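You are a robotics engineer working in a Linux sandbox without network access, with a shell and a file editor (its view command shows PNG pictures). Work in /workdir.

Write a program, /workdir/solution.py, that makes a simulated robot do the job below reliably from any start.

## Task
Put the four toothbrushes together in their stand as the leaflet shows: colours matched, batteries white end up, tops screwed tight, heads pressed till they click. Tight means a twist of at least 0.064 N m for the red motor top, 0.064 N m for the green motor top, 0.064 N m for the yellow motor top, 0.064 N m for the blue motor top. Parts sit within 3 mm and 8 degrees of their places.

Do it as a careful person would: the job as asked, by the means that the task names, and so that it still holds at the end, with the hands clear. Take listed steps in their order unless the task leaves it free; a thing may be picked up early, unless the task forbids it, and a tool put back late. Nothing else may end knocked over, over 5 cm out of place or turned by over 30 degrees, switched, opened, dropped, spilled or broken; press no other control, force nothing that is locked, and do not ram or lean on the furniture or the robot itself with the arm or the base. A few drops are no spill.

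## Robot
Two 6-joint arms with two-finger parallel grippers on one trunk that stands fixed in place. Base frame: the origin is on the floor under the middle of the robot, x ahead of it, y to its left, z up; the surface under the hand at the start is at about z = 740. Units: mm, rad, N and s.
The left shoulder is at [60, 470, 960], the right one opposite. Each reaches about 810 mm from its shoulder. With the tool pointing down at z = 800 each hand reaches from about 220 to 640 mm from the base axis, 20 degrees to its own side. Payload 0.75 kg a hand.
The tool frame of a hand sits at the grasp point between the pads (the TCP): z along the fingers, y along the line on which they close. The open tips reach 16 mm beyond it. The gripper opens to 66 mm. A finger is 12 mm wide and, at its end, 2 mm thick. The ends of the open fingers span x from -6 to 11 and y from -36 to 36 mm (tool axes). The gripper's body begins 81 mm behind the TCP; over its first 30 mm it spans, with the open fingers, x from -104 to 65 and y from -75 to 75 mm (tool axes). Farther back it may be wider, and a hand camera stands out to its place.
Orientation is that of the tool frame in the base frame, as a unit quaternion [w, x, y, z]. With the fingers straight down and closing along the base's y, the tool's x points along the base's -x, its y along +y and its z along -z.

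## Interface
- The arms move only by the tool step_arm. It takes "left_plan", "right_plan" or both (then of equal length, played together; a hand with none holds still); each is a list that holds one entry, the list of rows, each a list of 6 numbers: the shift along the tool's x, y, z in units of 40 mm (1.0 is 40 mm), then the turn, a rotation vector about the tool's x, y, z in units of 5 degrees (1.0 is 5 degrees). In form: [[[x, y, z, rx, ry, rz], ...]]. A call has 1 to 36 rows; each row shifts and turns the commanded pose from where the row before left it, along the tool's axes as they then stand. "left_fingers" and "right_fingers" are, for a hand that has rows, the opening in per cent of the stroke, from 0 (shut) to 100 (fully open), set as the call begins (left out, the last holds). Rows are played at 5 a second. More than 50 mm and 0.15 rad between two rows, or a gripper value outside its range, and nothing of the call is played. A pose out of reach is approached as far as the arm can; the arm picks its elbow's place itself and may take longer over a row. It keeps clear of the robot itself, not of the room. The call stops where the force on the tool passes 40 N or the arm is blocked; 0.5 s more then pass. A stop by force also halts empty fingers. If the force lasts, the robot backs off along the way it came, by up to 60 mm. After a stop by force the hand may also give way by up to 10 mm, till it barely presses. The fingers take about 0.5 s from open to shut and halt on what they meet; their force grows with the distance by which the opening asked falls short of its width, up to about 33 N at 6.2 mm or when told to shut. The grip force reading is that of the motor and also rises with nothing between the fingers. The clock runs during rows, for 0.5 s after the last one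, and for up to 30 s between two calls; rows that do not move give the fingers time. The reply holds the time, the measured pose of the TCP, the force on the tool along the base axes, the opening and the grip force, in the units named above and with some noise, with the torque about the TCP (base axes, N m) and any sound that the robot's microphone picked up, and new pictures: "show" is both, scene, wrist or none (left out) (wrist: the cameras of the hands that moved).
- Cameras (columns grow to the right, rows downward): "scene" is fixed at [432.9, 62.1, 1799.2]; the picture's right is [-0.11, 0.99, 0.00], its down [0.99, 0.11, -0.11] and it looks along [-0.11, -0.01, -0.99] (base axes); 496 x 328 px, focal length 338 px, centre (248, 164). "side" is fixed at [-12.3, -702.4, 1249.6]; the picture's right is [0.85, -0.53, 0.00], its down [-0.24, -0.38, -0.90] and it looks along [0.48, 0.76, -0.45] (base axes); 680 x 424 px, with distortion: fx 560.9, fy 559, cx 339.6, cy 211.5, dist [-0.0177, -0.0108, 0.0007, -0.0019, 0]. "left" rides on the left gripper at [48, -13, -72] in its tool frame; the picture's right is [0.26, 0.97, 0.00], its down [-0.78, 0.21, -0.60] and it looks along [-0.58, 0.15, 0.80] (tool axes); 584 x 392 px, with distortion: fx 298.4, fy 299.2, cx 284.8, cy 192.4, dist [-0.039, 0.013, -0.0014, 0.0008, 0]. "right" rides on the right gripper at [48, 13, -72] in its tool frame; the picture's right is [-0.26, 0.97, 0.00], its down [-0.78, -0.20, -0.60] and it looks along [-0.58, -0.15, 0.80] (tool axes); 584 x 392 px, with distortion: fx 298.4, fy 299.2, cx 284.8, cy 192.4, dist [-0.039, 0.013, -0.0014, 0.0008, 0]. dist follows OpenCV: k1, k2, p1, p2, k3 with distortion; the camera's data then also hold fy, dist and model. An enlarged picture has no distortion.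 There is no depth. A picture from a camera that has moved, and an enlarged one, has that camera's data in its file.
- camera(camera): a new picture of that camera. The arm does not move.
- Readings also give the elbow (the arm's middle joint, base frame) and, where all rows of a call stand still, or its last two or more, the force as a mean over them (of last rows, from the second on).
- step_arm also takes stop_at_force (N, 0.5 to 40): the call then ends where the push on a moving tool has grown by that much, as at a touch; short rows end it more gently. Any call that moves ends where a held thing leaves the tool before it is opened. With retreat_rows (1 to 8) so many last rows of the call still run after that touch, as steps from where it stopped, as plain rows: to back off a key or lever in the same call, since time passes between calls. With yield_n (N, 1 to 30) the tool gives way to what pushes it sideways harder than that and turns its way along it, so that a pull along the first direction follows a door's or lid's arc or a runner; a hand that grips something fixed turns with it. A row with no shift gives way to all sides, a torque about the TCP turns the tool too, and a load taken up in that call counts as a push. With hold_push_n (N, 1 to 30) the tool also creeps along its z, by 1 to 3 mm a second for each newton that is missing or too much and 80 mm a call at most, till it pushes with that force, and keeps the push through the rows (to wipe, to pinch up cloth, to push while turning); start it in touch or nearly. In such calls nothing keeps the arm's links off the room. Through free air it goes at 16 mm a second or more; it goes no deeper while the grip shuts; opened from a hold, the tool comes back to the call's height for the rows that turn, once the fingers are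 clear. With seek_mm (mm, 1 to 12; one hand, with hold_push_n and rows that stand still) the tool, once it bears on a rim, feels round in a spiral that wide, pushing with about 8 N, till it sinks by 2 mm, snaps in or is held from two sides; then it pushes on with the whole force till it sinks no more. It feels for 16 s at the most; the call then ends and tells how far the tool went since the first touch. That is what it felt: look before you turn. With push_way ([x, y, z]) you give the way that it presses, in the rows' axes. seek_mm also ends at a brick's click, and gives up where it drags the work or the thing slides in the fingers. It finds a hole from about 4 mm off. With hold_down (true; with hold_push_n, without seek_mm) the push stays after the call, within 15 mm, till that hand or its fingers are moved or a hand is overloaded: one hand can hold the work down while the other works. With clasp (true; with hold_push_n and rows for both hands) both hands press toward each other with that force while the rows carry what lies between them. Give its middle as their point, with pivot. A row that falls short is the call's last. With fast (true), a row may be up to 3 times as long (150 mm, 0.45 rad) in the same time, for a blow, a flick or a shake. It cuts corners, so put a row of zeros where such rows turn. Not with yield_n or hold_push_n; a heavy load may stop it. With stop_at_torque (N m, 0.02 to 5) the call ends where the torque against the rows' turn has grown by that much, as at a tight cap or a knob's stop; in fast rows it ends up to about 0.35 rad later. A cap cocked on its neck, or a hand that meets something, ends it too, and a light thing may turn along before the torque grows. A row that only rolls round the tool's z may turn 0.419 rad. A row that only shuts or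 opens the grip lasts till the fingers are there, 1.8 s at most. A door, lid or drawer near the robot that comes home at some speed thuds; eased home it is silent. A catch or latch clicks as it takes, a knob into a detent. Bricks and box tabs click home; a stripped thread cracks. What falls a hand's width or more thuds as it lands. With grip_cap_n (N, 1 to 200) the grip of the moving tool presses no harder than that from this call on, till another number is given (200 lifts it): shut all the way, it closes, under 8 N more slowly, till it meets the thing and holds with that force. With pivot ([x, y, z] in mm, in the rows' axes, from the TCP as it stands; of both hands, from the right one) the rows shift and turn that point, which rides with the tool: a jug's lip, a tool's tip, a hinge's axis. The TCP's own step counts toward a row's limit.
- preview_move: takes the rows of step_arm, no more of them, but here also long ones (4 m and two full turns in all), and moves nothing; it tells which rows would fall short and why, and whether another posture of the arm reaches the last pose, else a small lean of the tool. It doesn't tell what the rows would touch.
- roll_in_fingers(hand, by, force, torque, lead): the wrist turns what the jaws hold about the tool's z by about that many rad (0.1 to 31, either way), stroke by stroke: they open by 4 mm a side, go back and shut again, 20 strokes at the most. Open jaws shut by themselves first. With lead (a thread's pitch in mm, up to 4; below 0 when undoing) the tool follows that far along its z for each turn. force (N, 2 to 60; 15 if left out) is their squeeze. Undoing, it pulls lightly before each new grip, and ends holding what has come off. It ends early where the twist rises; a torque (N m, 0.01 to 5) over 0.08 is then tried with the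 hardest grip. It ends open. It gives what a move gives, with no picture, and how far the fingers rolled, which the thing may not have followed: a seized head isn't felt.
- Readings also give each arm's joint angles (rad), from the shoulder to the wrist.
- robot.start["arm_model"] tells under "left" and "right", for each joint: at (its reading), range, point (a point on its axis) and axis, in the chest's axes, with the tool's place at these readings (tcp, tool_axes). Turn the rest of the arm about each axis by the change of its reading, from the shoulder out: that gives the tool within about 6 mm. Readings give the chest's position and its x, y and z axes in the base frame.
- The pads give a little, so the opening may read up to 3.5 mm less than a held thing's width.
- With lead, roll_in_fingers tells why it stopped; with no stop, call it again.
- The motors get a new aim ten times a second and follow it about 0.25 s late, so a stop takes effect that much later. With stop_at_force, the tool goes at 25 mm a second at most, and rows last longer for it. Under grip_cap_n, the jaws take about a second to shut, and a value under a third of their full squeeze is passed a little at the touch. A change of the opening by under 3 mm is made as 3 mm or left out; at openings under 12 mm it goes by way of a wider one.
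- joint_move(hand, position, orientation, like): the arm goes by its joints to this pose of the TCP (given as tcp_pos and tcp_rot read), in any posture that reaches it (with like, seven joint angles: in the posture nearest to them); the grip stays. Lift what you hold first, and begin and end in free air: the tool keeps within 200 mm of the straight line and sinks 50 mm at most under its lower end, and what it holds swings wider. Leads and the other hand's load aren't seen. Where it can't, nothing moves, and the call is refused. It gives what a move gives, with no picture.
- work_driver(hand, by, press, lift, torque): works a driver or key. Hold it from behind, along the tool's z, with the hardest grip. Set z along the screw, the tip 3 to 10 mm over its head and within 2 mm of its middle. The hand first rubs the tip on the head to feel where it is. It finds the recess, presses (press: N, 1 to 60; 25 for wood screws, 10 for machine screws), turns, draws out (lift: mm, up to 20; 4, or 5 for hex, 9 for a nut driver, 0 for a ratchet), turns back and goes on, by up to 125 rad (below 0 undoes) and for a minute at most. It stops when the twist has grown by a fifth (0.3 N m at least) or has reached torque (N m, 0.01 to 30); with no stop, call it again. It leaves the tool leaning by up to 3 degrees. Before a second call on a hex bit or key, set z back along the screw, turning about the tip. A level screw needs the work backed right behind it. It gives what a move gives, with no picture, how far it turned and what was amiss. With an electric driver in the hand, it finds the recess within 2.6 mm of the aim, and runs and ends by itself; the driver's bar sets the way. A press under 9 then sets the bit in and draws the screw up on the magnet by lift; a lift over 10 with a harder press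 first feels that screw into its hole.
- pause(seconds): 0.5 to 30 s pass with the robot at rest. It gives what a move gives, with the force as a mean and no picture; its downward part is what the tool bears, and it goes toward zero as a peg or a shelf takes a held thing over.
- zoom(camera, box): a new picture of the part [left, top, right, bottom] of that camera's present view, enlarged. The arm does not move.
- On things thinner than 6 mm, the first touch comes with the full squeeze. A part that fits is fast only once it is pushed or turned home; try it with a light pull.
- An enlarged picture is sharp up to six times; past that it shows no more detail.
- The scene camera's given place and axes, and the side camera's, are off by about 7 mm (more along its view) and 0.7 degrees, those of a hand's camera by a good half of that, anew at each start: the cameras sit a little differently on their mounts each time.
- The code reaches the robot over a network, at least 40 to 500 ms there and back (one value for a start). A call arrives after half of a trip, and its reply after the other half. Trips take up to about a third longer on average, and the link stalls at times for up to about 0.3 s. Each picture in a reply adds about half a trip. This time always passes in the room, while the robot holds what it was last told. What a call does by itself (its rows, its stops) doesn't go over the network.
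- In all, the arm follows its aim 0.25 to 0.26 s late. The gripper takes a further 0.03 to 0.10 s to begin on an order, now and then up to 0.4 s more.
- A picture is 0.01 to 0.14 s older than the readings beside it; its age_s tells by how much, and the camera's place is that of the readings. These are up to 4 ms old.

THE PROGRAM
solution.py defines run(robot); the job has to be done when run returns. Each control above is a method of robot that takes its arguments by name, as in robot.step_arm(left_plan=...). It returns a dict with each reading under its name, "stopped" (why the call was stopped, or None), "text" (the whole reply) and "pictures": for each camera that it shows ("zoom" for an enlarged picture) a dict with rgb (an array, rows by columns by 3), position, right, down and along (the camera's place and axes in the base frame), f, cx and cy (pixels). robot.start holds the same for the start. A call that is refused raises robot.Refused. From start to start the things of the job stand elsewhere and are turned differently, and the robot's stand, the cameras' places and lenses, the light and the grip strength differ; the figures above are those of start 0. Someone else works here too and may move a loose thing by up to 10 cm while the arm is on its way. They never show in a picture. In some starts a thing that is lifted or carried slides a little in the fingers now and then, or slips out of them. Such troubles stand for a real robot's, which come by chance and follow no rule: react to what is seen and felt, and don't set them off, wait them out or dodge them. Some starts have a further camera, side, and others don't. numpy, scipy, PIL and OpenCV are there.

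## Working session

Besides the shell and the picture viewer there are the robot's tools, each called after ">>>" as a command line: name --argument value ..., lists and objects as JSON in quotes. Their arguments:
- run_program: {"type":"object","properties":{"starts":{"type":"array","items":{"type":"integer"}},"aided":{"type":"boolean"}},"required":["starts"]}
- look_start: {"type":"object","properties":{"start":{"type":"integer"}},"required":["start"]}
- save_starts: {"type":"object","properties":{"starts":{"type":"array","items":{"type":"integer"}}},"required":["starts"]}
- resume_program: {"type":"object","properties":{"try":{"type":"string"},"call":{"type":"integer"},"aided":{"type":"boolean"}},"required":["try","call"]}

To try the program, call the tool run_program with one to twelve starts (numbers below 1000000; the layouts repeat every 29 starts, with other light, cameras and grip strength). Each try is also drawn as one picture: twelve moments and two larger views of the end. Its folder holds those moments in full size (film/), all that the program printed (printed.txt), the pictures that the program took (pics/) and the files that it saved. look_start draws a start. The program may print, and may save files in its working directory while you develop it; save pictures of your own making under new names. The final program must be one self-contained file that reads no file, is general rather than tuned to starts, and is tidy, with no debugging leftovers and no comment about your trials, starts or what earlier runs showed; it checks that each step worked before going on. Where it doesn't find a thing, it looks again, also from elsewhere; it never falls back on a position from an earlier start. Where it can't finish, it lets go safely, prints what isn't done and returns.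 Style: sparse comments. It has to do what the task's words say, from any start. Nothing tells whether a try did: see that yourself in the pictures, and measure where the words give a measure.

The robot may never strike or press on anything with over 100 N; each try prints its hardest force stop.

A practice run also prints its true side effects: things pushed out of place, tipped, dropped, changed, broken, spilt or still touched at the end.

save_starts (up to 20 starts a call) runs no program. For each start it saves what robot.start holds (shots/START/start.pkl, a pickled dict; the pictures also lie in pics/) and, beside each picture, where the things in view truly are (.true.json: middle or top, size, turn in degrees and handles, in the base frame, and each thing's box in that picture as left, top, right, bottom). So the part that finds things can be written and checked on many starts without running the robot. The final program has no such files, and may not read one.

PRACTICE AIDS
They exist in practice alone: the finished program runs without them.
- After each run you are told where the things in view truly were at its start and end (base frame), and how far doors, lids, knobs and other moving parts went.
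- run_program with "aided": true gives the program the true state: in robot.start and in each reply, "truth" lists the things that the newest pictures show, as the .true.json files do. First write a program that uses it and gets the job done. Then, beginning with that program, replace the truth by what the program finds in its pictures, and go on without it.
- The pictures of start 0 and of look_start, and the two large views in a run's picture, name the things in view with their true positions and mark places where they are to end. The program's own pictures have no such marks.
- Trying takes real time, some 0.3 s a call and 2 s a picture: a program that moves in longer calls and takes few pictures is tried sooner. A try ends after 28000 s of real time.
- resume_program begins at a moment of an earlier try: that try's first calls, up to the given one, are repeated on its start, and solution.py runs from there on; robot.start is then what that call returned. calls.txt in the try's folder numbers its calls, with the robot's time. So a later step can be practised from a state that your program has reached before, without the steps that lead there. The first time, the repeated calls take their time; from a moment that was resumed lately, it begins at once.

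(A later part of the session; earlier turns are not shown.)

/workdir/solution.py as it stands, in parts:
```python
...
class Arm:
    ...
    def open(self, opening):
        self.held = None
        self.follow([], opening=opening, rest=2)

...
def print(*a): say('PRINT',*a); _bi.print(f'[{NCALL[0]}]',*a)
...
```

```bash
cd /workdir && wc -l src/*.py solution.py && python3 -c "import ast;ast.parse(open('solution.py').read());print('ok')" && ls tmp | head -80
```

```text
   121 src/10_geometry.py
   174 src/20_vision.py
   208 src/30_parts.py
   126 src/35_stand.py
    33 src/38_hand.py
   312 src/40_arm.py
    82 src/45_eyes.py
   181 src/50_finding.py
   209 src/55_plans.py
   309 src/60_handling.py
   243 src/70_job.py
  2094 solution.py
  4092 total
ok
a.py
a0.png
a10.png
a11.png
a12.png
a3.png
a4.png
a5.png
a7.png
a9.png
b.py
b0.png
b10.png
b11.png
b12.png
b3.png
b4.png
b5.png
b7.png
b9.png
c16_rtop_t82_0.png
c16_rtop_t82_2.png
c18_rring_t180_0.png
c18_rring_t180_2.png
c20_gring_t51_0.png
c20_gring_t51_2.png
c20_gtop_t83_3.png
c20_gtop_t83_4.png
c21_rtop_t105_0.png
c21_rtop_t105_1.png
c21_yring_t90_2.png
c21_yring_t90_4.png
c22_rtop_t103_0.png
c22_rtop_t103_1.png
c25_yring_t90_0.png
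c25_yring_t90_2.png
c2_yring_t180_0.png
c2_yring_t180_2.png
c8_rring_t90_0.png
c8_rring_t90_2.png
cal.pkl
cups.py
d1.py
d2.py
d3.py
ed.py
f1.py
found1.pkl
found10.pkl
found14.pkl
found16.pkl
found18.pkl
found2.pkl
found20.pkl
found21.pkl
found22.pkl
found25.pkl
found7.pkl
found8.pkl
h0.png
h1.png
h1.py
h2.png
h2.py
h3.png
h3.py
h4.png
h5.png
handdef.py
m.png
m1.png
m2.png
o1.txt
o2.txt
pl.py
pl2.py
s1.py
s18_t180_0.png
s18_t180_1.png
s18_t180_2.png
```

```bash
cd /workdir && cat src/70_job.py
```

```text
# ---------------------------------------------------------------- the job

class Job(Hands):
    """The steps of the leaflet."""

    def on(self, brush, height):
        return pose(self.world.stand.T[:3, :3], brush.point(height))

    def align(self, arm, view, brush, height):
        """Shift a view, and the hand with it, so that a brush is seen in its place near a height."""
        if brush.solids:
            trial, loose = copy(brush), 0.7 if view.located else 1.5
            trial.covered = max(brush.covered, FLOOR + min(height, SEAT['ring']) - 45)
            prior = certainty([loose] * 3 + [0.01] * 3)
            if fit_part(trial, [view], prior, (4, 2.5, 1.5, 0.8, 0.5), self.world.things(brush)) > 0.3:
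                view.T = shifted(view.T, brush.point(height) - trial.point(height))
                arm.correct(brush.point(height) - trial.point(height))

    def sight(self, arm, brush, views):
        """Measure where the held part is over a brush, in a view of each hand."""
        for hand, view in zip(self.arms, views):
            self.align(hand, view, brush, ENTRY[arm.held.kind])
        self.see_held(arm, views, [brush] if brush.solids else [])

    def insert(self, arm, brush):
        """Bring the held part over its brush and down into it, or onto it, while the other hand watches."""
        part, spy = arm.held, self.other(arm)
        kind, entry = part.kind, ENTRY[part.kind]
        enough, clear = entry - {'top': 2.2, 'head': 2.5, 'handle': 24}.get(kind, 12), max(brush.length - entry, 0)

        def over(gap):
            return self.on(brush, entry + gap) @ inv(arm.hold)

        def height():
            return part.point(0)[2] - FLOOR

        self.travel(arm, over(clear + 26))
        seen = self.watch(spy, brush.point(entry + 5), [brush, part], [over(clear + 7), over(RELEASE[kind] - entry)])
        self.sight(arm, brush, [seen if hand is spy else self.view(arm) for hand in self.arms])
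        if self.world.cost(arm, over(0), arm.reading('gripper_width'), [(0, 0), (0, 20)], [part]) == np.inf:
            raise Trouble(f'the {part} has slid too far in the fingers')
        for attempt in range(5):
            if abs(height() - entry - clear - 22) > 8 or norm((part.point(0) - brush.foot)[:2]) > 6:
                arm.line(over(clear + 20), 6)
            arm.line(over(clear + 7), 4, rest=2)
            X = np.vstack([swollen(part.hull(), 5), circle(brush.point(entry - 25), 17)[0]])
            self.sight(arm, brush, [self.eyes.close_up(hand, X) for hand in self.arms])
            arm.settle(over(clear / 2 + 3), 2.5, 0.7, 2)
            arm.line(over(-1), 2, free=False)
            arm.bear_down(2.5, rest=4 + (entry - min(RELEASE[kind], entry - 9)) // 3)
            if height() > enough:
                arm.bear_down(4, rest=3, seek_mm=3)
            if height() < enough:
                return
            arm.line(shifted(arm.T, (entry + clear + 22 - height()) * UP), 6)
        raise Trouble(f'the {part} does not go in')

    def inspect(self, spy, brush, part):
        """Look for a part that was let go on a brush, if need be from more sides. True if it is there."""
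        seat, tried = SEAT[part.kind], []
        part.T, part.covered = self.on(brush, seat), FLOOR + (ENTRY[part.kind] + 1) * (part.kind in ('handle', 'battery'))
        for count in range(4):
            if count or np.abs(spy.q - PARK).max() < 0.3:
                spy = self.other(spy) if count % 2 else spy
                self.park(self.other(spy))
                tried.append(self.watch(spy, brush.point(max(seat + 15, ENTRY[part.kind] + 5)), [brush], tried=tried))
            close = self.eyes.close_up(spy, swollen(np.vstack([part.hull(), brush.point(seat - 20)]), 12))
            self.align(spy, close, brush, seat)
            best = (0.45, None)
            for lift in (0, 5, 10, 16):
                trial = copy(part)
                trial.T = shifted(part.T, lift * UP)
                share = fit_part(trial, [close], certainty([0.4, 0.4, 3, 0.5, 0.5, 15]), others=self.world.things(brush))
                if share > best[0] + 0.03:
                    best = (share, trial.T)
            if best[1] is not None:
                part.T = best[1]
                break
        part.covered = -np.inf
        return best[1] is not None

    def turn_top(self, brush, stroke, force, alone=True):
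        """Take the top of a brush and turn it clockwise, one stroke each time that this is resumed."""
        arm, opening = stroke.arm, WIDTH['top'] + 10
        poses = pose(p=brush.foot) @ stroke.poses
        self.view(arm, self.travel(arm, backed(poses[0], 60), alone, opening=opening, rest=2, show='wrist'))
        path = list(arm.solve_all(poses)[0])
        while True:
            arm.settle(poses[0], 10, 1.5, 4)
            arm.close(WIDTH['top'], force)
            arm.bear_down(3, thinned(path, arm.q - path[0]))
            arm.open(opening)
            yield stroke.sweep
            arm.follow(thinned(path[::-1]))

    def run_down(self, brush):
        """Screw a top down with one hand; at the end the handle turns along."""
        stroke = min((plan_stroke(self.world, arm, brush) for arm in self.arms), key=by_cost)
        brush.slack = 1
        if stroke.poses is None:
            return
        turned = 0
        for sweep in self.turn_top(brush, stroke, 200):
            turned += sweep
            if turned > 5.5 * np.pi:
                break
        self.withdraw(stroke.arm, distance=55, prefer=-stroke.arm.T[:3, 2])

    def tighten(self, brush):
        """Hold the handle and turn the top till it sinks no more and the fingers slip on it."""
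        holder, hold, stroke = plan_hold(self.world, self.arms, brush)
        T = pose(p=brush.foot) @ hold
        self.view(holder, self.travel(holder, backed(T, 55), opening=WIDTH['handle'] + 8, rest=2, show='wrist'))
        holder.settle(backed(T, 22), 10, 1.5, 3, T[:3, 2])
        holder.settle(T, 8, 1.2, 2.5, T[:3, 2])
        holder.close(WIDTH['handle'])
        top = Part('top', brush.colour, self.on(brush, SEAT['top']))
        before, turned, total = self.top_height(holder, top), 0, 0
        for sweep in self.turn_top(brush, stroke, 15, alone=False):
            turned, total = turned + sweep, total + sweep
            if turned > 80 * DEG:
                now = self.top_height(holder, top)
                tight = before - now < 0.4 * PITCH * turned / (2 * np.pi) and holder.grips(WIDTH['handle'])
                before, turned = now, 0
                if tight or total > 10 * np.pi:
                    break
        self.withdraw(stroke.arm, distance=55, prefer=-stroke.arm.T[:3, 2])
        self.park(stroke.arm)
        holder.open(WIDTH['handle'] + 8)
        self.withdraw(holder, distance=55, prefer=-holder.T[:3, 2])
        if not tight or now > FLOOR + SEAT['top'] + 3.5:
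            raise Trouble(f'the {top} is not tight')
        brush.slack = 0

    def top_height(self, holder, top):
        """The height of the top's foot as the hand that holds the handle sees it."""
        close = self.eyes.close_up(holder, swollen(top.hull()[:64], 10))
        if fit_part(top, [close], certainty([1, 1, 4, 0.5, 0.5, 1]), (6, 3, 1.5, 0.8, 0.5)) < 0.25:
            raise Trouble(f'the {top} is not seen')
        return top.point(0)[2]

    def choose(self, kind, brush):
        """The loose part that goes on a brush next."""
        for _ in range(3):
            if self.stale:
                self.survey()
            parts = [p for p in self.world.parts if p.kind == kind and p.colour not in set(COLOURS) - {brush.colour}]
            if parts:
                side = np.sign(brush.foot[1] - self.world.stand.T[1, 3])
                return max(parts, key=lambda part: (self.world.perched(part), side * part.middle[1]))
            self.stale = True
        raise Trouble(f'no {kind} for the {brush} is to be found')

    def place(self, part, brush, avoid):
        """Take a part and let it go on a brush. Gives the hand that has watched."""
        for _ in range(4):
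            move = self.take(part, self.on(brush, RELEASE[part.kind]), avoid)
            if move.final:
                break
            self.set_down(move.arm, move.goal, move.opening)
        else:
            raise Trouble(f'no grip on the {part} suits its place')
        arm = move.arm
        avoid.append(move.take)
        self.insert(arm, brush)
        if part.kind == 'head':
            arm.press(range(8, 33, 4))
        arm.open(move.opening)
        self.world.parts.remove(part)
        self.loose.remove((part.kind, part.colour))
        brush.newcomer = part
        self.withdraw(arm, distance=55)
        return self.other(arm)

    def mount(self, kind, brush, avoid):
        """Put the next part on a brush, and see that it sits right."""
        spy = self.arms[0] if brush.newcomer else self.place(self.choose(kind, brush), brush, avoid)
        part = brush.newcomer
        seen = self.inspect(spy, brush, part)
        brush.newcomer = None
        if seen and part.point(0)[2] - FLOOR - SEAT[kind] < (8.5 if kind == 'top' else 2.5):
            return brush.add(kind)
        self.loose.append((part.kind, part.colour))
        self.world.parts.append(part)
        self.stale = self.stale or not seen
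        raise Trouble(f'the {part} is not in its place')

    def attempt(self, step, *arguments, tries=6):
        for count in range(tries):
            try:
                return step(*arguments)
            except Trouble as trouble:
                print(f'Trying again: {trouble}.' if count + 1 < tries else f'Giving up: {trouble}.')
                self.let_go()
        raise Trouble('a step failed every time')

    def hardship(self, kind, brush):
        try:
            return Planner(self.world, self.arms, self.choose(kind, brush)).plan(self.on(brush, RELEASE[kind])).cost
        except Trouble:
            return np.inf

    def assemble(self):
        brushes = [self.world.brushes[self.world.stand.colours[k]] for k in (0, 3, 2, 1)]
        for kind in SEAT:
            while waiting := [brush for brush in brushes if kind not in brush.kinds or brush.slack]:
                brush = max(waiting, key=lambda brush: brush.slack)
                if brush.slack:
                    self.attempt(self.run_down if brush.slack > 1 else self.tighten, brush)
                    continue
                if self.hardship(kind, brush) > 14:
                    brush = min(waiting, key=lambda brush: self.hardship(kind, brush))
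                self.attempt(self.mount, kind, brush, [])

    def report(self):
        for brush in self.world.brushes.values() if self.world else ():
            missing = [kind for kind in SEAT if kind not in brush.kinds] + ['tightening'] * bool(brush.slack)
            if missing:
                print(f'Not done on the {brush}: {", ".join(missing)}.')


def thinned(path, offset=0):
    """A path with as few rows as its turns allow."""
    step = 4 if np.abs(np.diff(path, axis=0))[:, :5].max() < 0.01 else 1
    return [q + offset for q in path[step:-1:step] + path[-1:]]


def run(robot):
    job = Job(robot)
    try:
        job.calibrate()
        job.assemble()
        print('All four toothbrushes are put together.')
    except Trouble as trouble:
        print(f'Stopped: {trouble}.')
        job.report()
    for arm in job.arms if job.world else ():
        try:
            job.park(arm)
        except Trouble as trouble:
            print(f'The {arm.side} arm stays where it is: {trouble}.')
```

```bash
cd /workdir && cat src/60_handling.py
```

```text
# ---------------------------------------------------------------- moving about and handling parts

PARK = np.array([0, -0.8, 2, 0, 1.5, 0])
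# changes of shoulder and elbow that take the hand up and in
RAISES = [np.array([0, -a, b, 0, 0, 0]) for a, b in
          ((0.04, 0), (0.12, 0), (0.2, 0), (0.3, 0.15), (0.42, 0.15), (0.6, 0.4))]
# views in the stand's axes for the left arm: x, y, distance, heading, tilt, roll
CALIBRATION = [(0, 60, 330, 40, 20, -40), (0, 90, 260, 45, 15, -95), (0, 60, 260, 45, 10, 15),
               (0, 60, 260, -20, 45, 20), (0, 30, 260, 70, 35, -40), (0, -30, 280, 30, 50, -30),
               (0, 30, 220, 0, 25, -80), (0, -40, 240, 40, 15, 30)]
SURVEY = [(-140, -20, 310, 80, 15, 0), (-80, 60, 320, 45, 0, 0), (-150, 250, 300, -50, 5, 0),
          (-60, 270, 320, 0, -5, 0), (110, 280, 320, 35, 15, 0), (110, 280, 340, -20, 20, 0)]
LOOSE = ([(kind, colour) for kind in ('top', 'handle') for colour in COLOURS] + [('battery', 'purple')] * 4
         + [('head', 'cyan')] * 4 + [('ring', colour) for colour in COLOURS])


class Hands:
    """Both arms, their eyes and what they know of the table."""

    def __init__(self, robot):
        self.link = Link(robot)
        self.arms = [Arm(self.link, side) for side in ('left', 'right')]
        self.eyes = Eyes(self.link, self.arms)
        self.world, self.loose, self.stale, self.surveys = None, list(LOOSE), True, 0

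    def other(self, arm):
        return self.arms[arm is self.arms[0]]

    def room(self, arm, poses, opening=0, skip=()):
        return self.world.room(np.array(poses), arm.balls(opening), [arm.held, *skip], self.other(arm).bulk())

    def swing(self, arm, q, **options):
        """Go to a posture over everything that is in the way."""
        arm.correct(-arm.nudge)
        best = (np.inf,)
        for i, j in sorted(np.ndindex(len(RAISES), len(RAISES)), key=sum):
            stops = [arm.q, arm.q + RAISES[i], q + RAISES[j], q][i == 0:]
            stops[0] = arm.q
            path = [p for a, b in zip(stops, stops[1:]) for p in arm.swing(b, a)]
            fine = np.linspace([arm.q] + path[:-1], path, 3)[1:].swapaxes(0, 1).reshape(-1, 6)
            poses = np.array([arm.T] + [arm.tool(p) for p in fine])
            room = self.room(arm, poses, options.get('opening', 0))
            gone = np.r_[0, np.cumsum(norm(np.diff(poses[:, :3, 3], axis=0)))]
            lack = (np.min([room[0] + 0.2 * gone, room[-1] + 0.2 * (gone[-1] - gone)], 0).clip(None, 22) - room).max()
            if lack < best[0] - 1 and ((arm.low < fine) & (fine < arm.high + 0.05))[:, 1:3].all():
                best = (lack, path, room.min() - min(room[0], room[-1], 2))
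            if lack < 2:
                break
        if len(best) == 1 or best[2] < 0:
            raise Trouble('no free way was found')
        return arm.follow(best[1], **options)

    def travel(self, arm, T, alone=True, **options):
        q = arm.solve(T, 0.01)
        if q is None:
            raise Trouble('a pose is out of reach')
        if alone:
            self.park(self.other(arm))
        return self.swing(arm, q, **options)

    def park(self, arm):
        if np.abs(arm.q - PARK).max() > 0.15:
            self.swing(arm, PARK)

    def withdraw(self, arm, skip=(), distance=45, prefer=UP):
        """Back out along the straight way that leaves the most room."""
        ways = [prefer, UP, -arm.T[:3, 2], *unit(UP + circle(0, 0.4, count=8)[0]), *unit(UP + circle(0, 1, count=8)[0])]
        rooms = [self.room(arm, shifted(arm.T, np.outer([0.15, 0.3, 0.5, 0.75, 1], way) * distance), skip=skip)
                 .clip(None, 6).mean() + 1.5 * way @ prefer for way in ways]
        for k in np.argsort(rooms)[::-1]:
            path = arm.straight(shifted(arm.T, distance * ways[k]), 12)
            if path:
                return arm.follow(path)

    def view(self, arm, reply=None):
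        reply = reply or self.link.call('camera', camera=arm.side)
        return self.eyes.hand_view(arm, reply['pictures'][arm.side], self.world.things())

    def watch(self, spy, target, skip, poses=(), tried=()):
        """Post a hand where it sees a point from aside while the other goes through some poses."""
        world, other = self.world, self.other(spy)
        R = tool_axes(np.arange(-100, 101, 10) * DEG, np.arange(25, 66, 10)[:, None] * DEG).reshape(-1, 3, 3)
        T = np.array([spy.aim(target, distance, axes) for axes in R for distance in (190, 225, 260)])
        sights = apply(T, spy.camera[:3, 3]) - target
        rays = pose(np.array([turn_onto(UP, way) for way in unit(sights)]), target)
        beam = np.c_[np.outer(np.arange(8, 170, 7), UP), np.full(24, 4)]
        free = world.room(rays, beam, skip, placed((*poses, other.T)[0], other.balls()), ground=False)
        behind = world.leaflet.distance(apply(rays, np.outer(np.arange(40, 400, 20), -UP))).min(1)
        cost = (world.cost(spy, T, STROKE, [(0, 0), (30, 0)], other=other.bulk(*poses)) + 3 * ramp(free, 8, -8)
                + ramp(behind, 30, 10) + 4 * rays[:, 2, 2] ** 2 + norm(sights) / 150)
        for view in tried:
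            cost += 3 * ramp(unit(sights) @ unit(view.eye - target), 0.85, 0.97)
        for _ in range(4):
            k = cost.argmin()
            try:
                return self.view(spy, self.travel(spy, T[k], alone=False, opening=STROKE, rest=2, show='wrist'))
            except Trouble:
                cost[norm(T[:, :3, 3] - T[k, :3, 3]) < 50] = np.inf
        raise Trouble(f'the {spy.side} hand finds no place to watch from')

    def tour(self, arm, stations, turn=0):
        views = []
        for x, y, distance, heading, tilt, roll in stations:
            R = tool_axes(arm.sign * (heading + turn) * DEG, tilt * DEG) @ rot_z(-arm.sign * roll * DEG)
            T = arm.aim(apply(self.world.stand.T, [x, -arm.sign * y, DECK - 8]), distance, R)
            if arm.solve(T) is not None and T[2, 3] > FLOOR + 120:
                try:
                    views.append(self.view(arm, self.travel(arm, T, opening=STROKE, rest=2, show='wrist')))
                except Trouble:
                    continue
        return views

    def calibrate(self):
        for arm in self.arms:
            arm.follow(arm.swing(PARK))
        self.scene_views()
        self.world = World(self.eyes.stand)
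        for arm in self.arms:
            for turn in (0, 15, -15):
                if len(arm.sightings) < 6:
                    self.tour(arm, CALIBRATION, turn)
            if len(arm.sightings) < 6:
                raise Trouble(f'the {arm.side} hand does not see the stand')

    def scene_views(self):
        for name in ['scene', 'scene'] + ['side'] * ('side' in self.eyes.gains):
            try:
                return self.eyes.fixed_views(name)
            except Trouble:
                continue
        if self.world is None:
            raise Trouble('the stand is not to be seen')
        return []

    def survey(self):
        """Find all loose parts afresh, each time from somewhat other places."""
        world, turn = self.world, (0, 18, -18)[self.surveys % 3]
        views = [view for arm in self.arms[::-1] for view in self.tour(arm, SURVEY, turn)]
        for arm in self.arms:
            self.park(arm)
        views += self.scene_views()
        world.leaflet, world.cloths = world.leaflet or Leaflet(views, world.stand), Cloths(views)
        spots = grid((200, 780), (-520, 620), 4)
        spots = spots[world.cloths.distance(spots + TABLE * UP) > 8]
        world.parts, self.stale, self.surveys = [], False, self.surveys + 1
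        for kind, colour in self.loose:
            part = search(kind, colour, views, spots, world.stand, world.things(), [world.leaflet])
            if part:
                part.T = shifted(part.T, -world.stand.distance(part.hull()).min() * UP)
                world.parts.append(part)

    def refind(self, part, view, radius):
        """Seek a part near its last place in one view."""
        stand, others = self.world.stand, self.world.things(part)
        starts = [shifted(part.T, min(radius / 3, 7) * way) for way in (0 * UP, EX, -EX, EY, -EY)]
        perched = self.world.perched(part)
        found = not perched and search(part.kind, part.colour, [view], around(part.middle, radius, 1.5 + radius / 50),
                                       stand, others)
        best = (0.45, None)
        for T in starts + ([found.T] if found else []):
            trial = Part(part.kind, part.colour, T)
            share = fit_part(trial, [view], resting(trial, 5, 2), (6, 3.5, 2, 1.2, 0.8), others)
            share -= 0.02 * abs(stand.distance(trial.hull()).min()) * (not perched)
            if share > best[0] + 0.02:
                best = (share, trial.T)
        part.T = part.T if best[1] is None else best[1]
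        return best[1] is not None

    def audit(self, view, but):
        """Make sure that the loose parts in a view are still where they were."""
        for part in self.world.parts:
            X, normals, names = part.surface()
            own = (names == part.colour) & (apply(part.T, X)[:, 2] > part.middle[2] - 6)
            uv = view.project(apply(part.T, X[own]))
            if part is not but and not self.world.perched(part) and view.shows(uv, 15).all() and norm(view.eye - part.middle) < 400:
                evidence = Evidence([view], self.world.things(part))
                spots = around(part.T[:3, 3], 6, 3) + part.T[2, 3] * UP
                shown = evidence.share(part.colour, spots, X[own] @ part.T[:3, :3].T).max()
                seen = view.at(evidence.free[0], uv).mean()
                hides_itself = part.kind == 'battery' and abs(unit(view.eye - part.middle) @ part.axis) > 0.9
                if seen > 0.8 and shown < 0.05 and not hides_itself and not self.refind(part, view, 120):
                    self.stale = True
                    raise Trouble(f'the {part} has been moved')

    def measure(self, arm, part, view):
        """Measure a loose part and its neighbours in a hand's view. False if it lies elsewhere."""
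        world, before = self.world, part.middle
        if not self.refind(part, view, 20) and not self.refind(part, view, 130):
            self.stale = True
            raise Trouble(f'the {part} is not where it was')
        if norm(part.middle - before) > 30:
            return False
        close = self.eyes.close_up(arm, swollen(part.hull(), 10))
        self.refind(part, close, 6)
        if not world.perched(part):
            sunk = np.clip(-world.stand.distance(part.hull()).min(), -5, 5) * UP
            part.T, view.T = shifted(part.T, sunk), shifted(view.T, sunk)
            arm.correct(sunk)
        self.audit(view, part)
        for other in world.parts:
            if other is not part and norm(other.middle - part.middle) < 100:
                trial = copy(other)
                if fit_part(trial, [view], resting(trial, 3, 0.3), (5, 3, 1.5, 1), world.things(other)) > 0.55:
                    other.T = trial.T
        return True

    def take(self, part, goal, avoid=()):
        """Pick up a part with a grasp that suits the goal, or a place where the grip can be changed."""
        move = Planner(self.world, self.arms, part, avoid).plan(goal)
        for attempt in range(5):
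            arm = move.arm
            view = self.view(arm, self.travel(arm, self.standoff(part, move), opening=move.opening,
                                              rest=2, show='wrist'))
            measured = self.measure(arm, part, view)
            move = Planner(self.world, [arm] if attempt > 1 and measured else self.arms, part, avoid).plan(goal)
            way = twist(arm.T, self.standoff(part, move), arm.T[:3, 3])
            if measured and move.arm is arm and norm(way[:3]) < 35 and norm(way[3:]) < 25 * DEG:
                break
        else:
            raise Trouble(f'no grasp of the {part} was settled on')
        T = part.T @ move.take
        if norm(way[:3]) > 4 or norm(way[3:]) > 3 * DEG:
            arm.line(backed(self.standoff(part, move), -8), 10, opening=move.opening)
        arm.settle(backed(T, 8), 10, 1.2, 3, T[:3, 2], opening=move.opening)
        arm.settle(T, 4, 1.5, 1.5)
        arm.close(WIDTH[part.kind])
        hold = shifted(inv(move.give), apply(inv(arm.T), T[:3, 3]) * [1, 0, 1])
        arm.held, arm.hold = part, hold
        arm.refresh()
        self.withdraw(arm)
        return move

    def standoff(self, part, move):
        T = part.T @ move.take
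        proud = 16 - apply(inv(T), part.hull())[:, 2].min()
        for back in np.arange(proud + 26, 0, -8):
            if move.arm.solve(backed(T, back), 0.03) is not None:
                break
        return backed(T, back)

    def see_held(self, arm, views, others=()):
        """Measure how a part sits in the fingers, even if it has slid or swung in them."""
        part, best = arm.held, (0.3, None)
        if arm.reading('gripper_width') < 2:
            raise Trouble(f'the {part} has slipped out')
        for view in views:
            view.doubt = 0.2
        starts = [part.T]
        for count, T in enumerate(starts):
            trial = Part(part.kind, part.colour, T)
            share = fit_part(trial, views, certainty([3, 1, 3, 1.5, 6, 1.5], arm.T[:3, :3]), others=others)
            if share > best[0] + 0.03:
                best = (share, trial.T)
            if best[0] > 0.7:
                break
            if count == 0:
                starts += slides(arm, views, others)
        if best[1] is None:
            raise Trouble(f'the {part} is not seen in the fingers')
        arm.hold = inv(arm.T) @ best[1]
        arm.refresh()

    def set_down(self, arm, goal, opening):
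        part = arm.held
        reply = self.travel(arm, shifted(goal @ inv(arm.hold), 40 * UP), rest=2, show='wrist')
        view = self.view(arm, reply)
        self.audit(view, part)
        self.see_held(arm, [view])
        self.see_held(arm, [self.eyes.close_up(arm, swollen(part.hull(), 10))])
        T = goal @ inv(arm.hold)
        arm.line(shifted(T, 25 * UP), 8)
        arm.line(shifted(T, 3 * UP), 6)
        arm.bear_down(1.5, rest=6)
        arm.open(opening)
        part.T = shifted(goal, (part.middle - apply(goal, part.length / 2 * UP)) * [1, 1, 0])
        self.withdraw(arm, prefer=-arm.T[:3, 2])

    def put_away(self, arm):
        """Set down whatever a hand holds, on the handiest free spot."""
        part, opening = arm.held, WIDTH[arm.held.kind] + 10
        goals = np.array([T @ pose(rot_z(SPINS)) for T in Planner(self.world, [arm], part).rest_poses()])
        goals = goals.reshape(-1, 4, 4)
        cost = self.world.cost(arm, goals @ inv(arm.hold), opening, PLACING, [part])
        if cost.min() == np.inf:
            raise Trouble(f'there is no place for the {part}')
        self.set_down(arm, goals[cost.argmin()], opening)

    def let_go(self):
        """Bring both hands to a safe, empty state, whatever has happened."""
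        for arm in sorted(self.arms, key=lambda arm: -arm.T[2, 3]):
            for _ in range(3):
                try:
                    if arm.held and arm.reading('gripper_width') < 2:
                        arm.held, self.stale = None, True
                    if not arm.held and arm.opening == 0:
                        arm.open(arm.reading('gripper_width') + 9)
                    if self.room(arm, [arm.T])[0] < 12:
                        self.withdraw(arm, prefer=UP if arm.held else -arm.T[:3, 2])
                    if arm.held:
                        self.put_away(arm)
                    break
                except Trouble:
                    self.stale = True


def swollen(X, margin):
    return X + margin * unit(X - X.mean(0))
```

```bash
cd /workdir && cat src/40_arm.py src/45_eyes.py
```

```text
# ---------------------------------------------------------------- arms

UPPER_ARM, FOREARM, HAND = np.array([59.55, 0, 300]), 300.0, 199.744
TOOL = rot_y(np.pi / 2)
DOWN = rot_y(np.pi)
STROKE = 66.0
JOINTS = [0, 1, 3, 4, 5, 6]
# calibration: shift of the base, joint offsets, sag of the joints per N m, camera mount
SPREAD = np.r_[[12, 12, 6], np.array([2, 1, 1, 4, 2, 3]) * DEG,
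               np.array([1e-3, 0.04, 0.08, 0.5, 0.5, 0.5]) * DEG, [4, 4, 6], [0.45 * DEG] * 3]
SOFTNESS = 1e-3 / np.array([200, 270, 450, 150, 300, 20])
SLACK = certainty([0.3, 0.3, 0.3, 0.07, 0.07, 0.07])


class Link:
    """The robot and its latest readings."""

    def __init__(self, robot):
        self.robot, self.readings = robot, robot.start

    def call(self, control, **arguments):
        try:
            reply = getattr(self.robot, control)(**arguments)
        except self.robot.Refused as refusal:
            raise Trouble(f'{control} was refused: {refusal}') from None
        if 'left_tcp_pos' in reply:
            self.readings = reply
        return reply


class Arm:
    """An arm with its calibration. q are true joint angles, read and command those of the motors."""

    def __init__(self, link, side):
        self.link, self.side, self.sign = link, side, 1 if side == 'right' else -1
        start = link.readings
        model = start['arm_model'][side]
        self.shoulder = np.add(start['chest position'], model['point'][1]).round()
        self.low, self.high = np.array(model['range'])[JOINTS].T
        self.mount = inv(self.read_pose()) @ camera_pose(start['pictures'][side])
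        self.fix, self.spread = np.zeros(len(SPREAD)), np.diag(SPREAD ** 2)
        self.sightings = []
        self.opening, self.held, self.hold, self.nudge = STROKE, None, None, np.zeros(3)
        self.refresh()
        self.command, self.sense, self.wider = self.read, np.ones(6), np.zeros(6)

    def reading(self, name):
        return self.link.readings[f'{self.side}_{name}']

    def read_pose(self):
        return pose(Rotation.from_quat(np.roll(self.reading('tcp_rot'), -1)).as_matrix(),
                    self.reading('tcp_pos'))

    def chain(self, q):
        """The tool's pose, a point on each joint's axis, and the axes."""
        s = self.sign
        R1 = rot_z(s * q[0])
        elbow = self.shoulder + R1 @ rot_y(q[1]) @ UPPER_ARM
        R3 = R1 @ rot_y(q[1] + q[2] - np.pi / 2)
        wrist = elbow + FOREARM * R3[:, 0]
        R5 = R3 @ rot_x(s * q[3]) @ rot_y(q[4])
        T = pose(R5 @ rot_x(s * q[5]) @ TOOL, wrist + HAND * R5[:, 0])
        return (T, np.array([self.shoulder, self.shoulder, elbow, wrist, wrist, wrist]),
                np.array([s * UP, R1[:, 1], R1[:, 1], s * R3[:, 0], R5[:, 1], s * R5[:, 0]]))

    def jacobian(self, q, about):
        _, points, axes = self.chain(q)
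        return np.vstack([np.cross(axes, about - self.base - points).T, axes.T])

    def weight(self, q):
        """Roughly the torque of gravity at each joint."""
        T, points, axes = self.chain(q)
        moment = np.zeros((6, 3))
        for mass, centre, joints in ((0.8, 0.3 * points[1] + 0.7 * points[2], 2),
                                     (0.8, points[2:4].mean(0), 3),
                                     (0.9, apply(T, [-8, 0, -105]), 6)):
            moment[:joints] += mass * (centre - points[:joints])
        return 0.00981 * (moment[:, 0] * axes[:, 1] - moment[:, 1] * axes[:, 0])

    def error(self, q):
        return self.fix[3:9] + self.fix[9:15] * self.weight(q)

    @property
    def base(self):
        return self.fix[:3] + self.nudge

    def tool(self, q):
        return shifted(self.chain(q)[0], self.base)

    @property
    def camera(self):
        """The camera's pose in the tool's axes."""
        return self.mount @ pose(exp_rot(self.fix[18:]), self.fix[15:18])

    def solve_all(self, T):
        """Joint angles for poses of the tool, and the room that they leave to every limit."""
        x, y, z = np.moveaxis(T[..., :3, 3] - self.base - HAND * T[..., :3, 2] - self.shoulder, -1, 0)
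        a, r = norm(UPPER_ARM), np.hypot(x, y)
        d = np.hypot(r, z)
        lean = np.arctan2(r, z) - np.arccos(np.clip((a * a + d * d - FOREARM ** 2) / (2 * a * d), -1, 1))
        heading, pitch = np.arctan2(y, x), np.arctan2(a * np.cos(lean) - z, r - a * np.sin(lean))
        M = np.swapaxes(rot_z(heading) @ rot_y(pitch), -1, -2) @ T[..., :3, :3] @ TOOL.T
        q2, s = lean - np.arctan2(UPPER_ARM[0], UPPER_ARM[2]), self.sign
        q = np.stack([s * heading, q2, pitch + np.pi / 2 - q2, s * np.arctan2(M[..., 1, 0], -M[..., 2, 0]),
                      np.arccos(np.clip(M[..., 0, 0], -1, 1)), s * np.arctan2(M[..., 0, 1], M[..., 0, 2])], -1)
        motors = q - self.fix[3:9]
        room = np.minimum(motors - self.low, self.high - motors).min(-1)
        return q, np.min([room, (a + FOREARM - 1 - d) / 100, (r - 110) / 200, (q[..., 4] - 0.2) / 2], 0)

    def solve(self, T, margin=0.05):
        q, room = self.solve_all(T)
        return q if room > margin else None

    def refresh(self):
        """Take in the readings; the tool's pose adds digits to the joint angles."""
        q, T = np.array(self.reading('joint angles'))[JOINTS], self.read_pose()
        model = self.chain(q)[0]
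        scale = np.array([10] * 3 + [1600] * 3)
        J = self.jacobian(q, model[:3, 3] + self.base) * scale[:, None]
        self.read = q + np.linalg.solve(J.T @ J + np.eye(6) * 1e7,
                                        J.T @ (twist(model, T, model[:3, 3]) * scale))
        self.q = self.read + self.error(self.read)
        self.T = self.tool(self.q)
        if self.held:
            self.held.T = self.T @ self.hold

    def balls(self, opening=0):
        """The hand and what it holds, in the tool's axes."""
        hand = hand_balls(max(self.reading('gripper_width'), opening), self.sign)
        return np.vstack([hand, self.held.balls(self.hold)]) if self.held else hand

    def bulk(self, *poses):
        """The forearm as it stands and the hand, there and at more poses, as balls."""
        elbow, wrist = self.chain(self.q)[1][2:4] + self.base
        forearm = np.c_[np.linspace(elbow, wrist, 8), np.full(8, 42)]
        return np.vstack([forearm] + [placed(T, self.balls()) for T in (self.T, *poses)])

    def aim(self, target, distance, R, down=-0.25):
        """The pose with these axes from which the camera sees the target ahead of the fingers."""
        C = self.camera
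        return pose(R, target - R @ (distance * C[:3, :3] @ unit([0, down, 1]) + C[:3, 3]))

    def correct(self, shift):
        """Take the hand to lie this far from where it was thought to be, until it travels on."""
        self.nudge = self.nudge + shift
        self.refresh()

    def camera_at(self, read):
        """The camera's true pose at these motor angles and its change with the calibration."""
        q = read + self.error(read)
        T = self.tool(q) @ self.camera
        J = self.jacobian(q, T[:3, 3])
        return T, np.hstack([np.eye(6, 3), J, J * self.weight(read), np.kron(np.eye(2), T[:3, :3])])

    def learn(self, read, T, H, g):
        """Add a sighting of the stand and fit the calibration to all of them."""
        slack = H @ np.linalg.inv(H + SLACK)
        self.sightings.append((read, T, H - slack @ H, g - slack @ g))
        self.nudge = np.zeros(3)
        for _ in range(4 if len(self.sightings) < 10 else 1):
            A, b = np.diag(SPREAD ** -2.0), -self.fix / SPREAD ** 2
            for read, T, H, g in self.sightings:
                model, J = self.camera_at(read)
                off = twist(T, model, T[:3, 3])
                trust = 1 if len(self.sightings) < 10 else 1 / (1 + off @ H @ off / 60)
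                A, b = A + trust * J.T @ H @ J, b + trust * J.T @ (g - H @ off)
            self.spread = np.linalg.inv(A)
            self.fix = self.fix + self.spread @ b
        self.refresh()

    def lag(self, q, sense):
        """How far friction leaves the motors from their command as they turn up (1) or down (-1)."""
        load = self.weight(q)[1]
        return np.where(sense > 0, [-2.3, -1.3 * load, -5.5, -2, 0.5, -3],
                        [2.3, 3.7 * load, 2.5, 2, 4, 3]) * 1e-3 - sense * self.wider

    def follow(self, path, opening=None, rest=0, free=True, **options):
        """Go through true joint angles, one to a row, with commands that take up the friction."""
        at, before, commands = self.read, self.sense, [self.command]
        for q in path:
            want = q - self.error(q)
            moves = np.abs(want - at) > 8e-4
            self.sense = np.where(moves, np.sign(want - at), self.sense)
            at = np.where(moves, want, at)
            commands.append(np.where(moves, at - self.lag(q, self.sense), commands[-1]))
        reply = self.play(commands + commands[-1:] * rest, opening, **options)
        if free:
            surprise = (self.read - at) * (commands[-1] != commands[0])
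            self.command = self.command + 0.55 * surprise
            self.wider = np.clip(self.wider - 0.06 * surprise * (self.sense - before), -1.5e-3, 6e-3)
        return reply

    def play(self, commands, opening=None, show=None, **options):
        """Send a chain of motor commands, of which the first is the present one."""
        rows, A = [], self.chain(commands[0])[0]
        for a, b in zip(commands, commands[1:]):
            D = inv(A) @ self.chain(b)[0]
            count = int(max(norm(D[:3, 3]) / 44, norm(log_rot(D[:3, :3])) / 0.135)) + 1
            for k in range(1, count + 1):
                B = self.chain(a + (b - a) * k / count)[0]
                D, A = inv(A) @ B, B
                rows.append(np.r_[D[:3, 3] / 40, log_rot(D[:3, :3]) / (5 * DEG)].tolist())
        if opening is not None:
            self.opening = float(np.clip(opening, 0, STROKE))
            options[f'{self.side}_fingers'] = 100 * self.opening / STROKE
        rows = rows or [[0.0] * 6]
        while rows:
            batch, rows = rows[:36], rows[36:]
            if show and not rows:
                options['show'] = show
            reply = self.link.call('step_arm', **{f'{self.side}_plan': [batch]}, **options)
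            if reply['stopped']:
                break
        self.refresh()
        self.command = commands[-1]
        if reply['stopped']:
            self.command = self.read
        elif 'hold_push_n' in options:
            self.recover_command(A[:3, :3])
        if reply['stopped'] and 'hold_push_n' not in options:
            raise Trouble(reply['stopped'])
        return reply

    def recover_command(self, R):
        """A push has moved the command. It has kept its axes R; the joints with little play tell the rest."""
        guess = self.read - self.lag(self.q, self.sense)
        J = self.jacobian(guess, np.zeros(3))[3:]
        gain = J.T * np.array([2, 14, 6, 3, 3, 4])[:, None] ** 2
        self.command = guess + gain @ np.linalg.solve(J @ gain, log_rot(R @ self.chain(guess)[0][:3, :3].T))

    def straight(self, T, step=20, start=None):
        """Joint angles along the straight way to a pose, or None."""
        A = self.T if start is None else start
        d = twist(A, T, A[:3, 3])
        count = int(max(norm(d[:3]) / step, norm(d[3:]) / 0.1)) + 1
        path = [self.solve(twisted(A, d * k / count, A[:3, 3]), 0) for k in range(count + 1)]
        if any(q is None for q in path) or np.abs(np.diff(path, axis=0)).max() > 0.6:
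            return None
        return path[1:]

    def swing(self, q, start=None):
        """Joint angles along an even turn of all joints, easing out at the end."""
        q0 = self.q if start is None else start
        poses = [self.chain(q0 + (q - q0) * t)[0] for t in np.linspace(0, 1, 7)]
        steps = np.array([twist(a, b, a[:3, 3]) for a, b in zip(poses, poses[1:])])
        count = int(6 * max(norm(steps[:, :3]).max() / 40, norm(steps[:, 3:]).max() / 0.13)) + 1
        return [q0 + (q - q0) * t for t in np.r_[1:count, count - 0.3, count] / count]

    def foot(self, T):
        """The point that fine moves are for: the foot of the held part, else the grasp point."""
        return (T @ self.hold if self.held else T)[:3, 3]

    def line(self, T, step=20, **options):
        """Go straight. The shoulder has much play, so the other joints spare it a small turn back."""
        path = self.straight(T, step)
        if path is None:
            raise Trouble('the straight way is out of reach')
        ahead = (np.array(path)[:, 1] - self.q[1]) * self.sense[1]
        behind = np.maximum.accumulate(np.maximum(ahead, 0)) - ahead
        if behind.max() < 0.01:
            K = np.linalg.inv(self.jacobian(path[-1], self.foot(T))) * [0.15, 0.15, 0.7, 0.01, 0.01, 0.01]
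            path = path + np.outer(behind * self.sense[1], K @ K[1] / (K[1] @ K[1]))
        return self.follow(path, **options)

    def settle(self, T, step, across, along, way=UP, **options):
        """Go to a pose, and correct till it is met closely enough across a way and along it."""
        self.line(T, step, rest=1, **options)
        for _ in range(3):
            off = self.foot(T) - self.foot(self.T)
            if norm(np.cross(off, way)) < across and abs(off @ way) < along:
                break
            self.line(shifted(T, -np.clip(off @ way, -along / 2, along / 2) * way), rest=1)

    def close(self, width, force=200):
        self.follow([], opening=0, rest=3, grip_cap_n=force)
        if not self.grips(width):
            raise Trouble('the fingers did not close on the part')

    def grips(self, width):
        return -3.5 < self.reading('gripper_width') - width < 1.5

    def open(self, opening):
        self.held = None
        self.follow([], opening=opening, rest=2)

    def bear_down(self, force, path=(), rest=0, **options):
        """Keep pushing straight down, through a path or at rest. The shoulder's play is taken up first."""
        self.sense = np.where(np.arange(6) == 1, 1, self.sense)
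        play = (self.read - self.lag(self.q, self.sense) - self.command) * (np.arange(6) == 1)
        if play[1] > 0.008:
            self.play([self.command, self.command + play])
        return self.follow(path, rest=rest, free=False, hold_push_n=force,
                           push_way=(-self.T[2, :3]).tolist(), **options)

    def press(self, forces):
        """Press straight down with one force after the other, till it clicks; then ease off."""
        start, trim = self.T, np.zeros(6)
        J = self.jacobian(self.q, start[:3, 3])
        self.sense = np.where(J[2] < 0, 1, -1)
        lag = self.lag(self.q, self.sense)
        for force in forces:
            T = shifted(start, (self.T[2, 3] - start[2, 3]) * UP)
            q = self.solve_all(T)[0]
            reply = self.play([self.command] + [q - self.error(q) - lag - force * SOFTNESS * J[2] + trim] * 3)
            trim += 0.7 * np.linalg.solve(J, twist(self.T, T, T[:3, 3]) * [1, 1, 0, 1, 1, 1])
            clicked = any(word in reply['text'] for word in ('click', 'snap'))
            if clicked:
                break
        self.play([self.command] + [self.read - lag] * 2)
        return clicked


# ---------------------------------------------------------------- looking

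class Eyes:
    """Takes pictures and finds out from where they were taken."""

    def __init__(self, link, arms):
        self.link, self.arms, self.stand = link, arms, None
        self.gains = {name: np.ones(3) for name in link.readings['pictures']}
        self.lenses = {arm: View(link.readings['pictures'][arm.side], np.ones(3)) for arm in arms}

    def fixed_views(self, name):
        """Enlarged views of the table from a fixed camera. The first call also finds the stand."""
        picture = self.link.call('camera', camera=name)['pictures'][name]
        whole = View(picture, self.gains[name])
        middle = self.enlarge(name, whole, np.array([[x, y, MAT] for x in (300, 560) for y in (-220, 320)]))
        stand = find_stand(middle)
        if stand is None:
            raise Trouble(f'the {name} camera does not show the stand')
        self.stand, self.gains[name] = self.stand or stand, middle.gains
        whole = View(picture, middle.gains)
        whole.T = self.stand.T @ inv(stand.T) @ middle.T @ inv(middle.given) @ whole.given
        tiles = [apply(self.stand.T, [[x + i, y + j, MAT + 20] for i in (-125, 125) for j in (-160, 160)])
                 for x, y in ((-80, -300), (-80, 0), (-80, 300), (130, -300), (130, 300))]
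        return [self.enlarge(name, whole, tile) for tile in tiles]

    def plain_view(self, arm, picture):
        """A hand camera's picture at the pose that the calibration gives, with the fingers masked."""
        view = View(picture, self.gains[arm.side])
        for hand in self.arms:
            hand.refresh()
        view.T, view.doubt = arm.T @ arm.camera @ inv(arm.read_pose() @ arm.mount) @ view.given, 3
        for hand, side in product(self.arms, (-1, 1)):
            if hand is arm or side * unit(view.eye - hand.T[:3, 3]) @ hand.T[:3, 1] > -0.3:
                view.paint(view.hidden, apply(hand.T, finger_corners(hand.reading('gripper_width'), side)))
        grow = np.ones((int(view.f / (60 if len(arm.sightings) > 5 else 10)) | 1,) * 2, np.uint8)
        dark = cv2.dilate((view.rgb.max(2) < 0.2).astype(np.uint8), np.ones((5, 5), np.uint8))
        view.hidden = cv2.dilate(view.hidden, grow) & dark | cv2.erode(view.hidden, grow)
        return view

    def hand_view(self, arm, picture, parts):
        """The same, placed by the stand where that is in sight, which also improves the calibration."""
        view, J = self.plain_view(arm, picture), arm.camera_at(arm.read)[1]
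        doubt = J @ arm.spread @ J.T + np.linalg.inv(SLACK)
        blur = np.sqrt(np.trace(doubt[3:, 3:]))
        fingers = view.hidden.copy()
        for part in parts:
            part.paint(view, view.hidden, 2)
        if blur > 0.6 * DEG:
            aim_roughly(view, self.stand)
            doubt = np.linalg.inv(certainty([15, 15, 15, 4, 4, 4]))
        found = locate(view, self.stand, np.linalg.inv(doubt * 4), view.f * min(0.033, 8 * blur))
        if found:
            if not arm.sightings:
                view.balance(self.stand.grey(view))
                self.gains[arm.side] = view.gains
            arm.learn(arm.read, view.T, *found)
            arm.correct((view.T @ inv(arm.camera) - arm.T)[:3, 3])
        else:
            view.T = arm.T @ arm.camera
        view.hidden, view.located, view.doubt = fingers, bool(found), 1 if found else 3
        return view

    def zoom(self, name, view, X):
        """The part of a view that shows the points X, enlarged six times at the most."""
        uv = view.project(X)
        half = view.size / 2 * np.clip((np.ptp(uv, axis=0) / view.size).max(), 1 / 6, 1)
        middle = np.clip((uv.min(0) + uv.max(0)) / 2, half, view.size - half)
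        box = [int(round(x)) for x in np.r_[middle - half, middle + half]]
        return self.link.call('zoom', camera=name, box=box)['pictures']['zoom']

    def enlarge(self, name, view, X):
        close = View(self.zoom(name, view, X), self.gains[name])
        close.T = view.T @ inv(view.given) @ close.given
        return close

    def close_up(self, arm, X):
        lens = self.lenses[arm]
        lens.T = arm.T @ arm.camera
        shown = lens.frames(lens.project(X), -20)
        return self.plain_view(arm, self.zoom(arm.side, lens, X[shown] if shown.any() else X))
```

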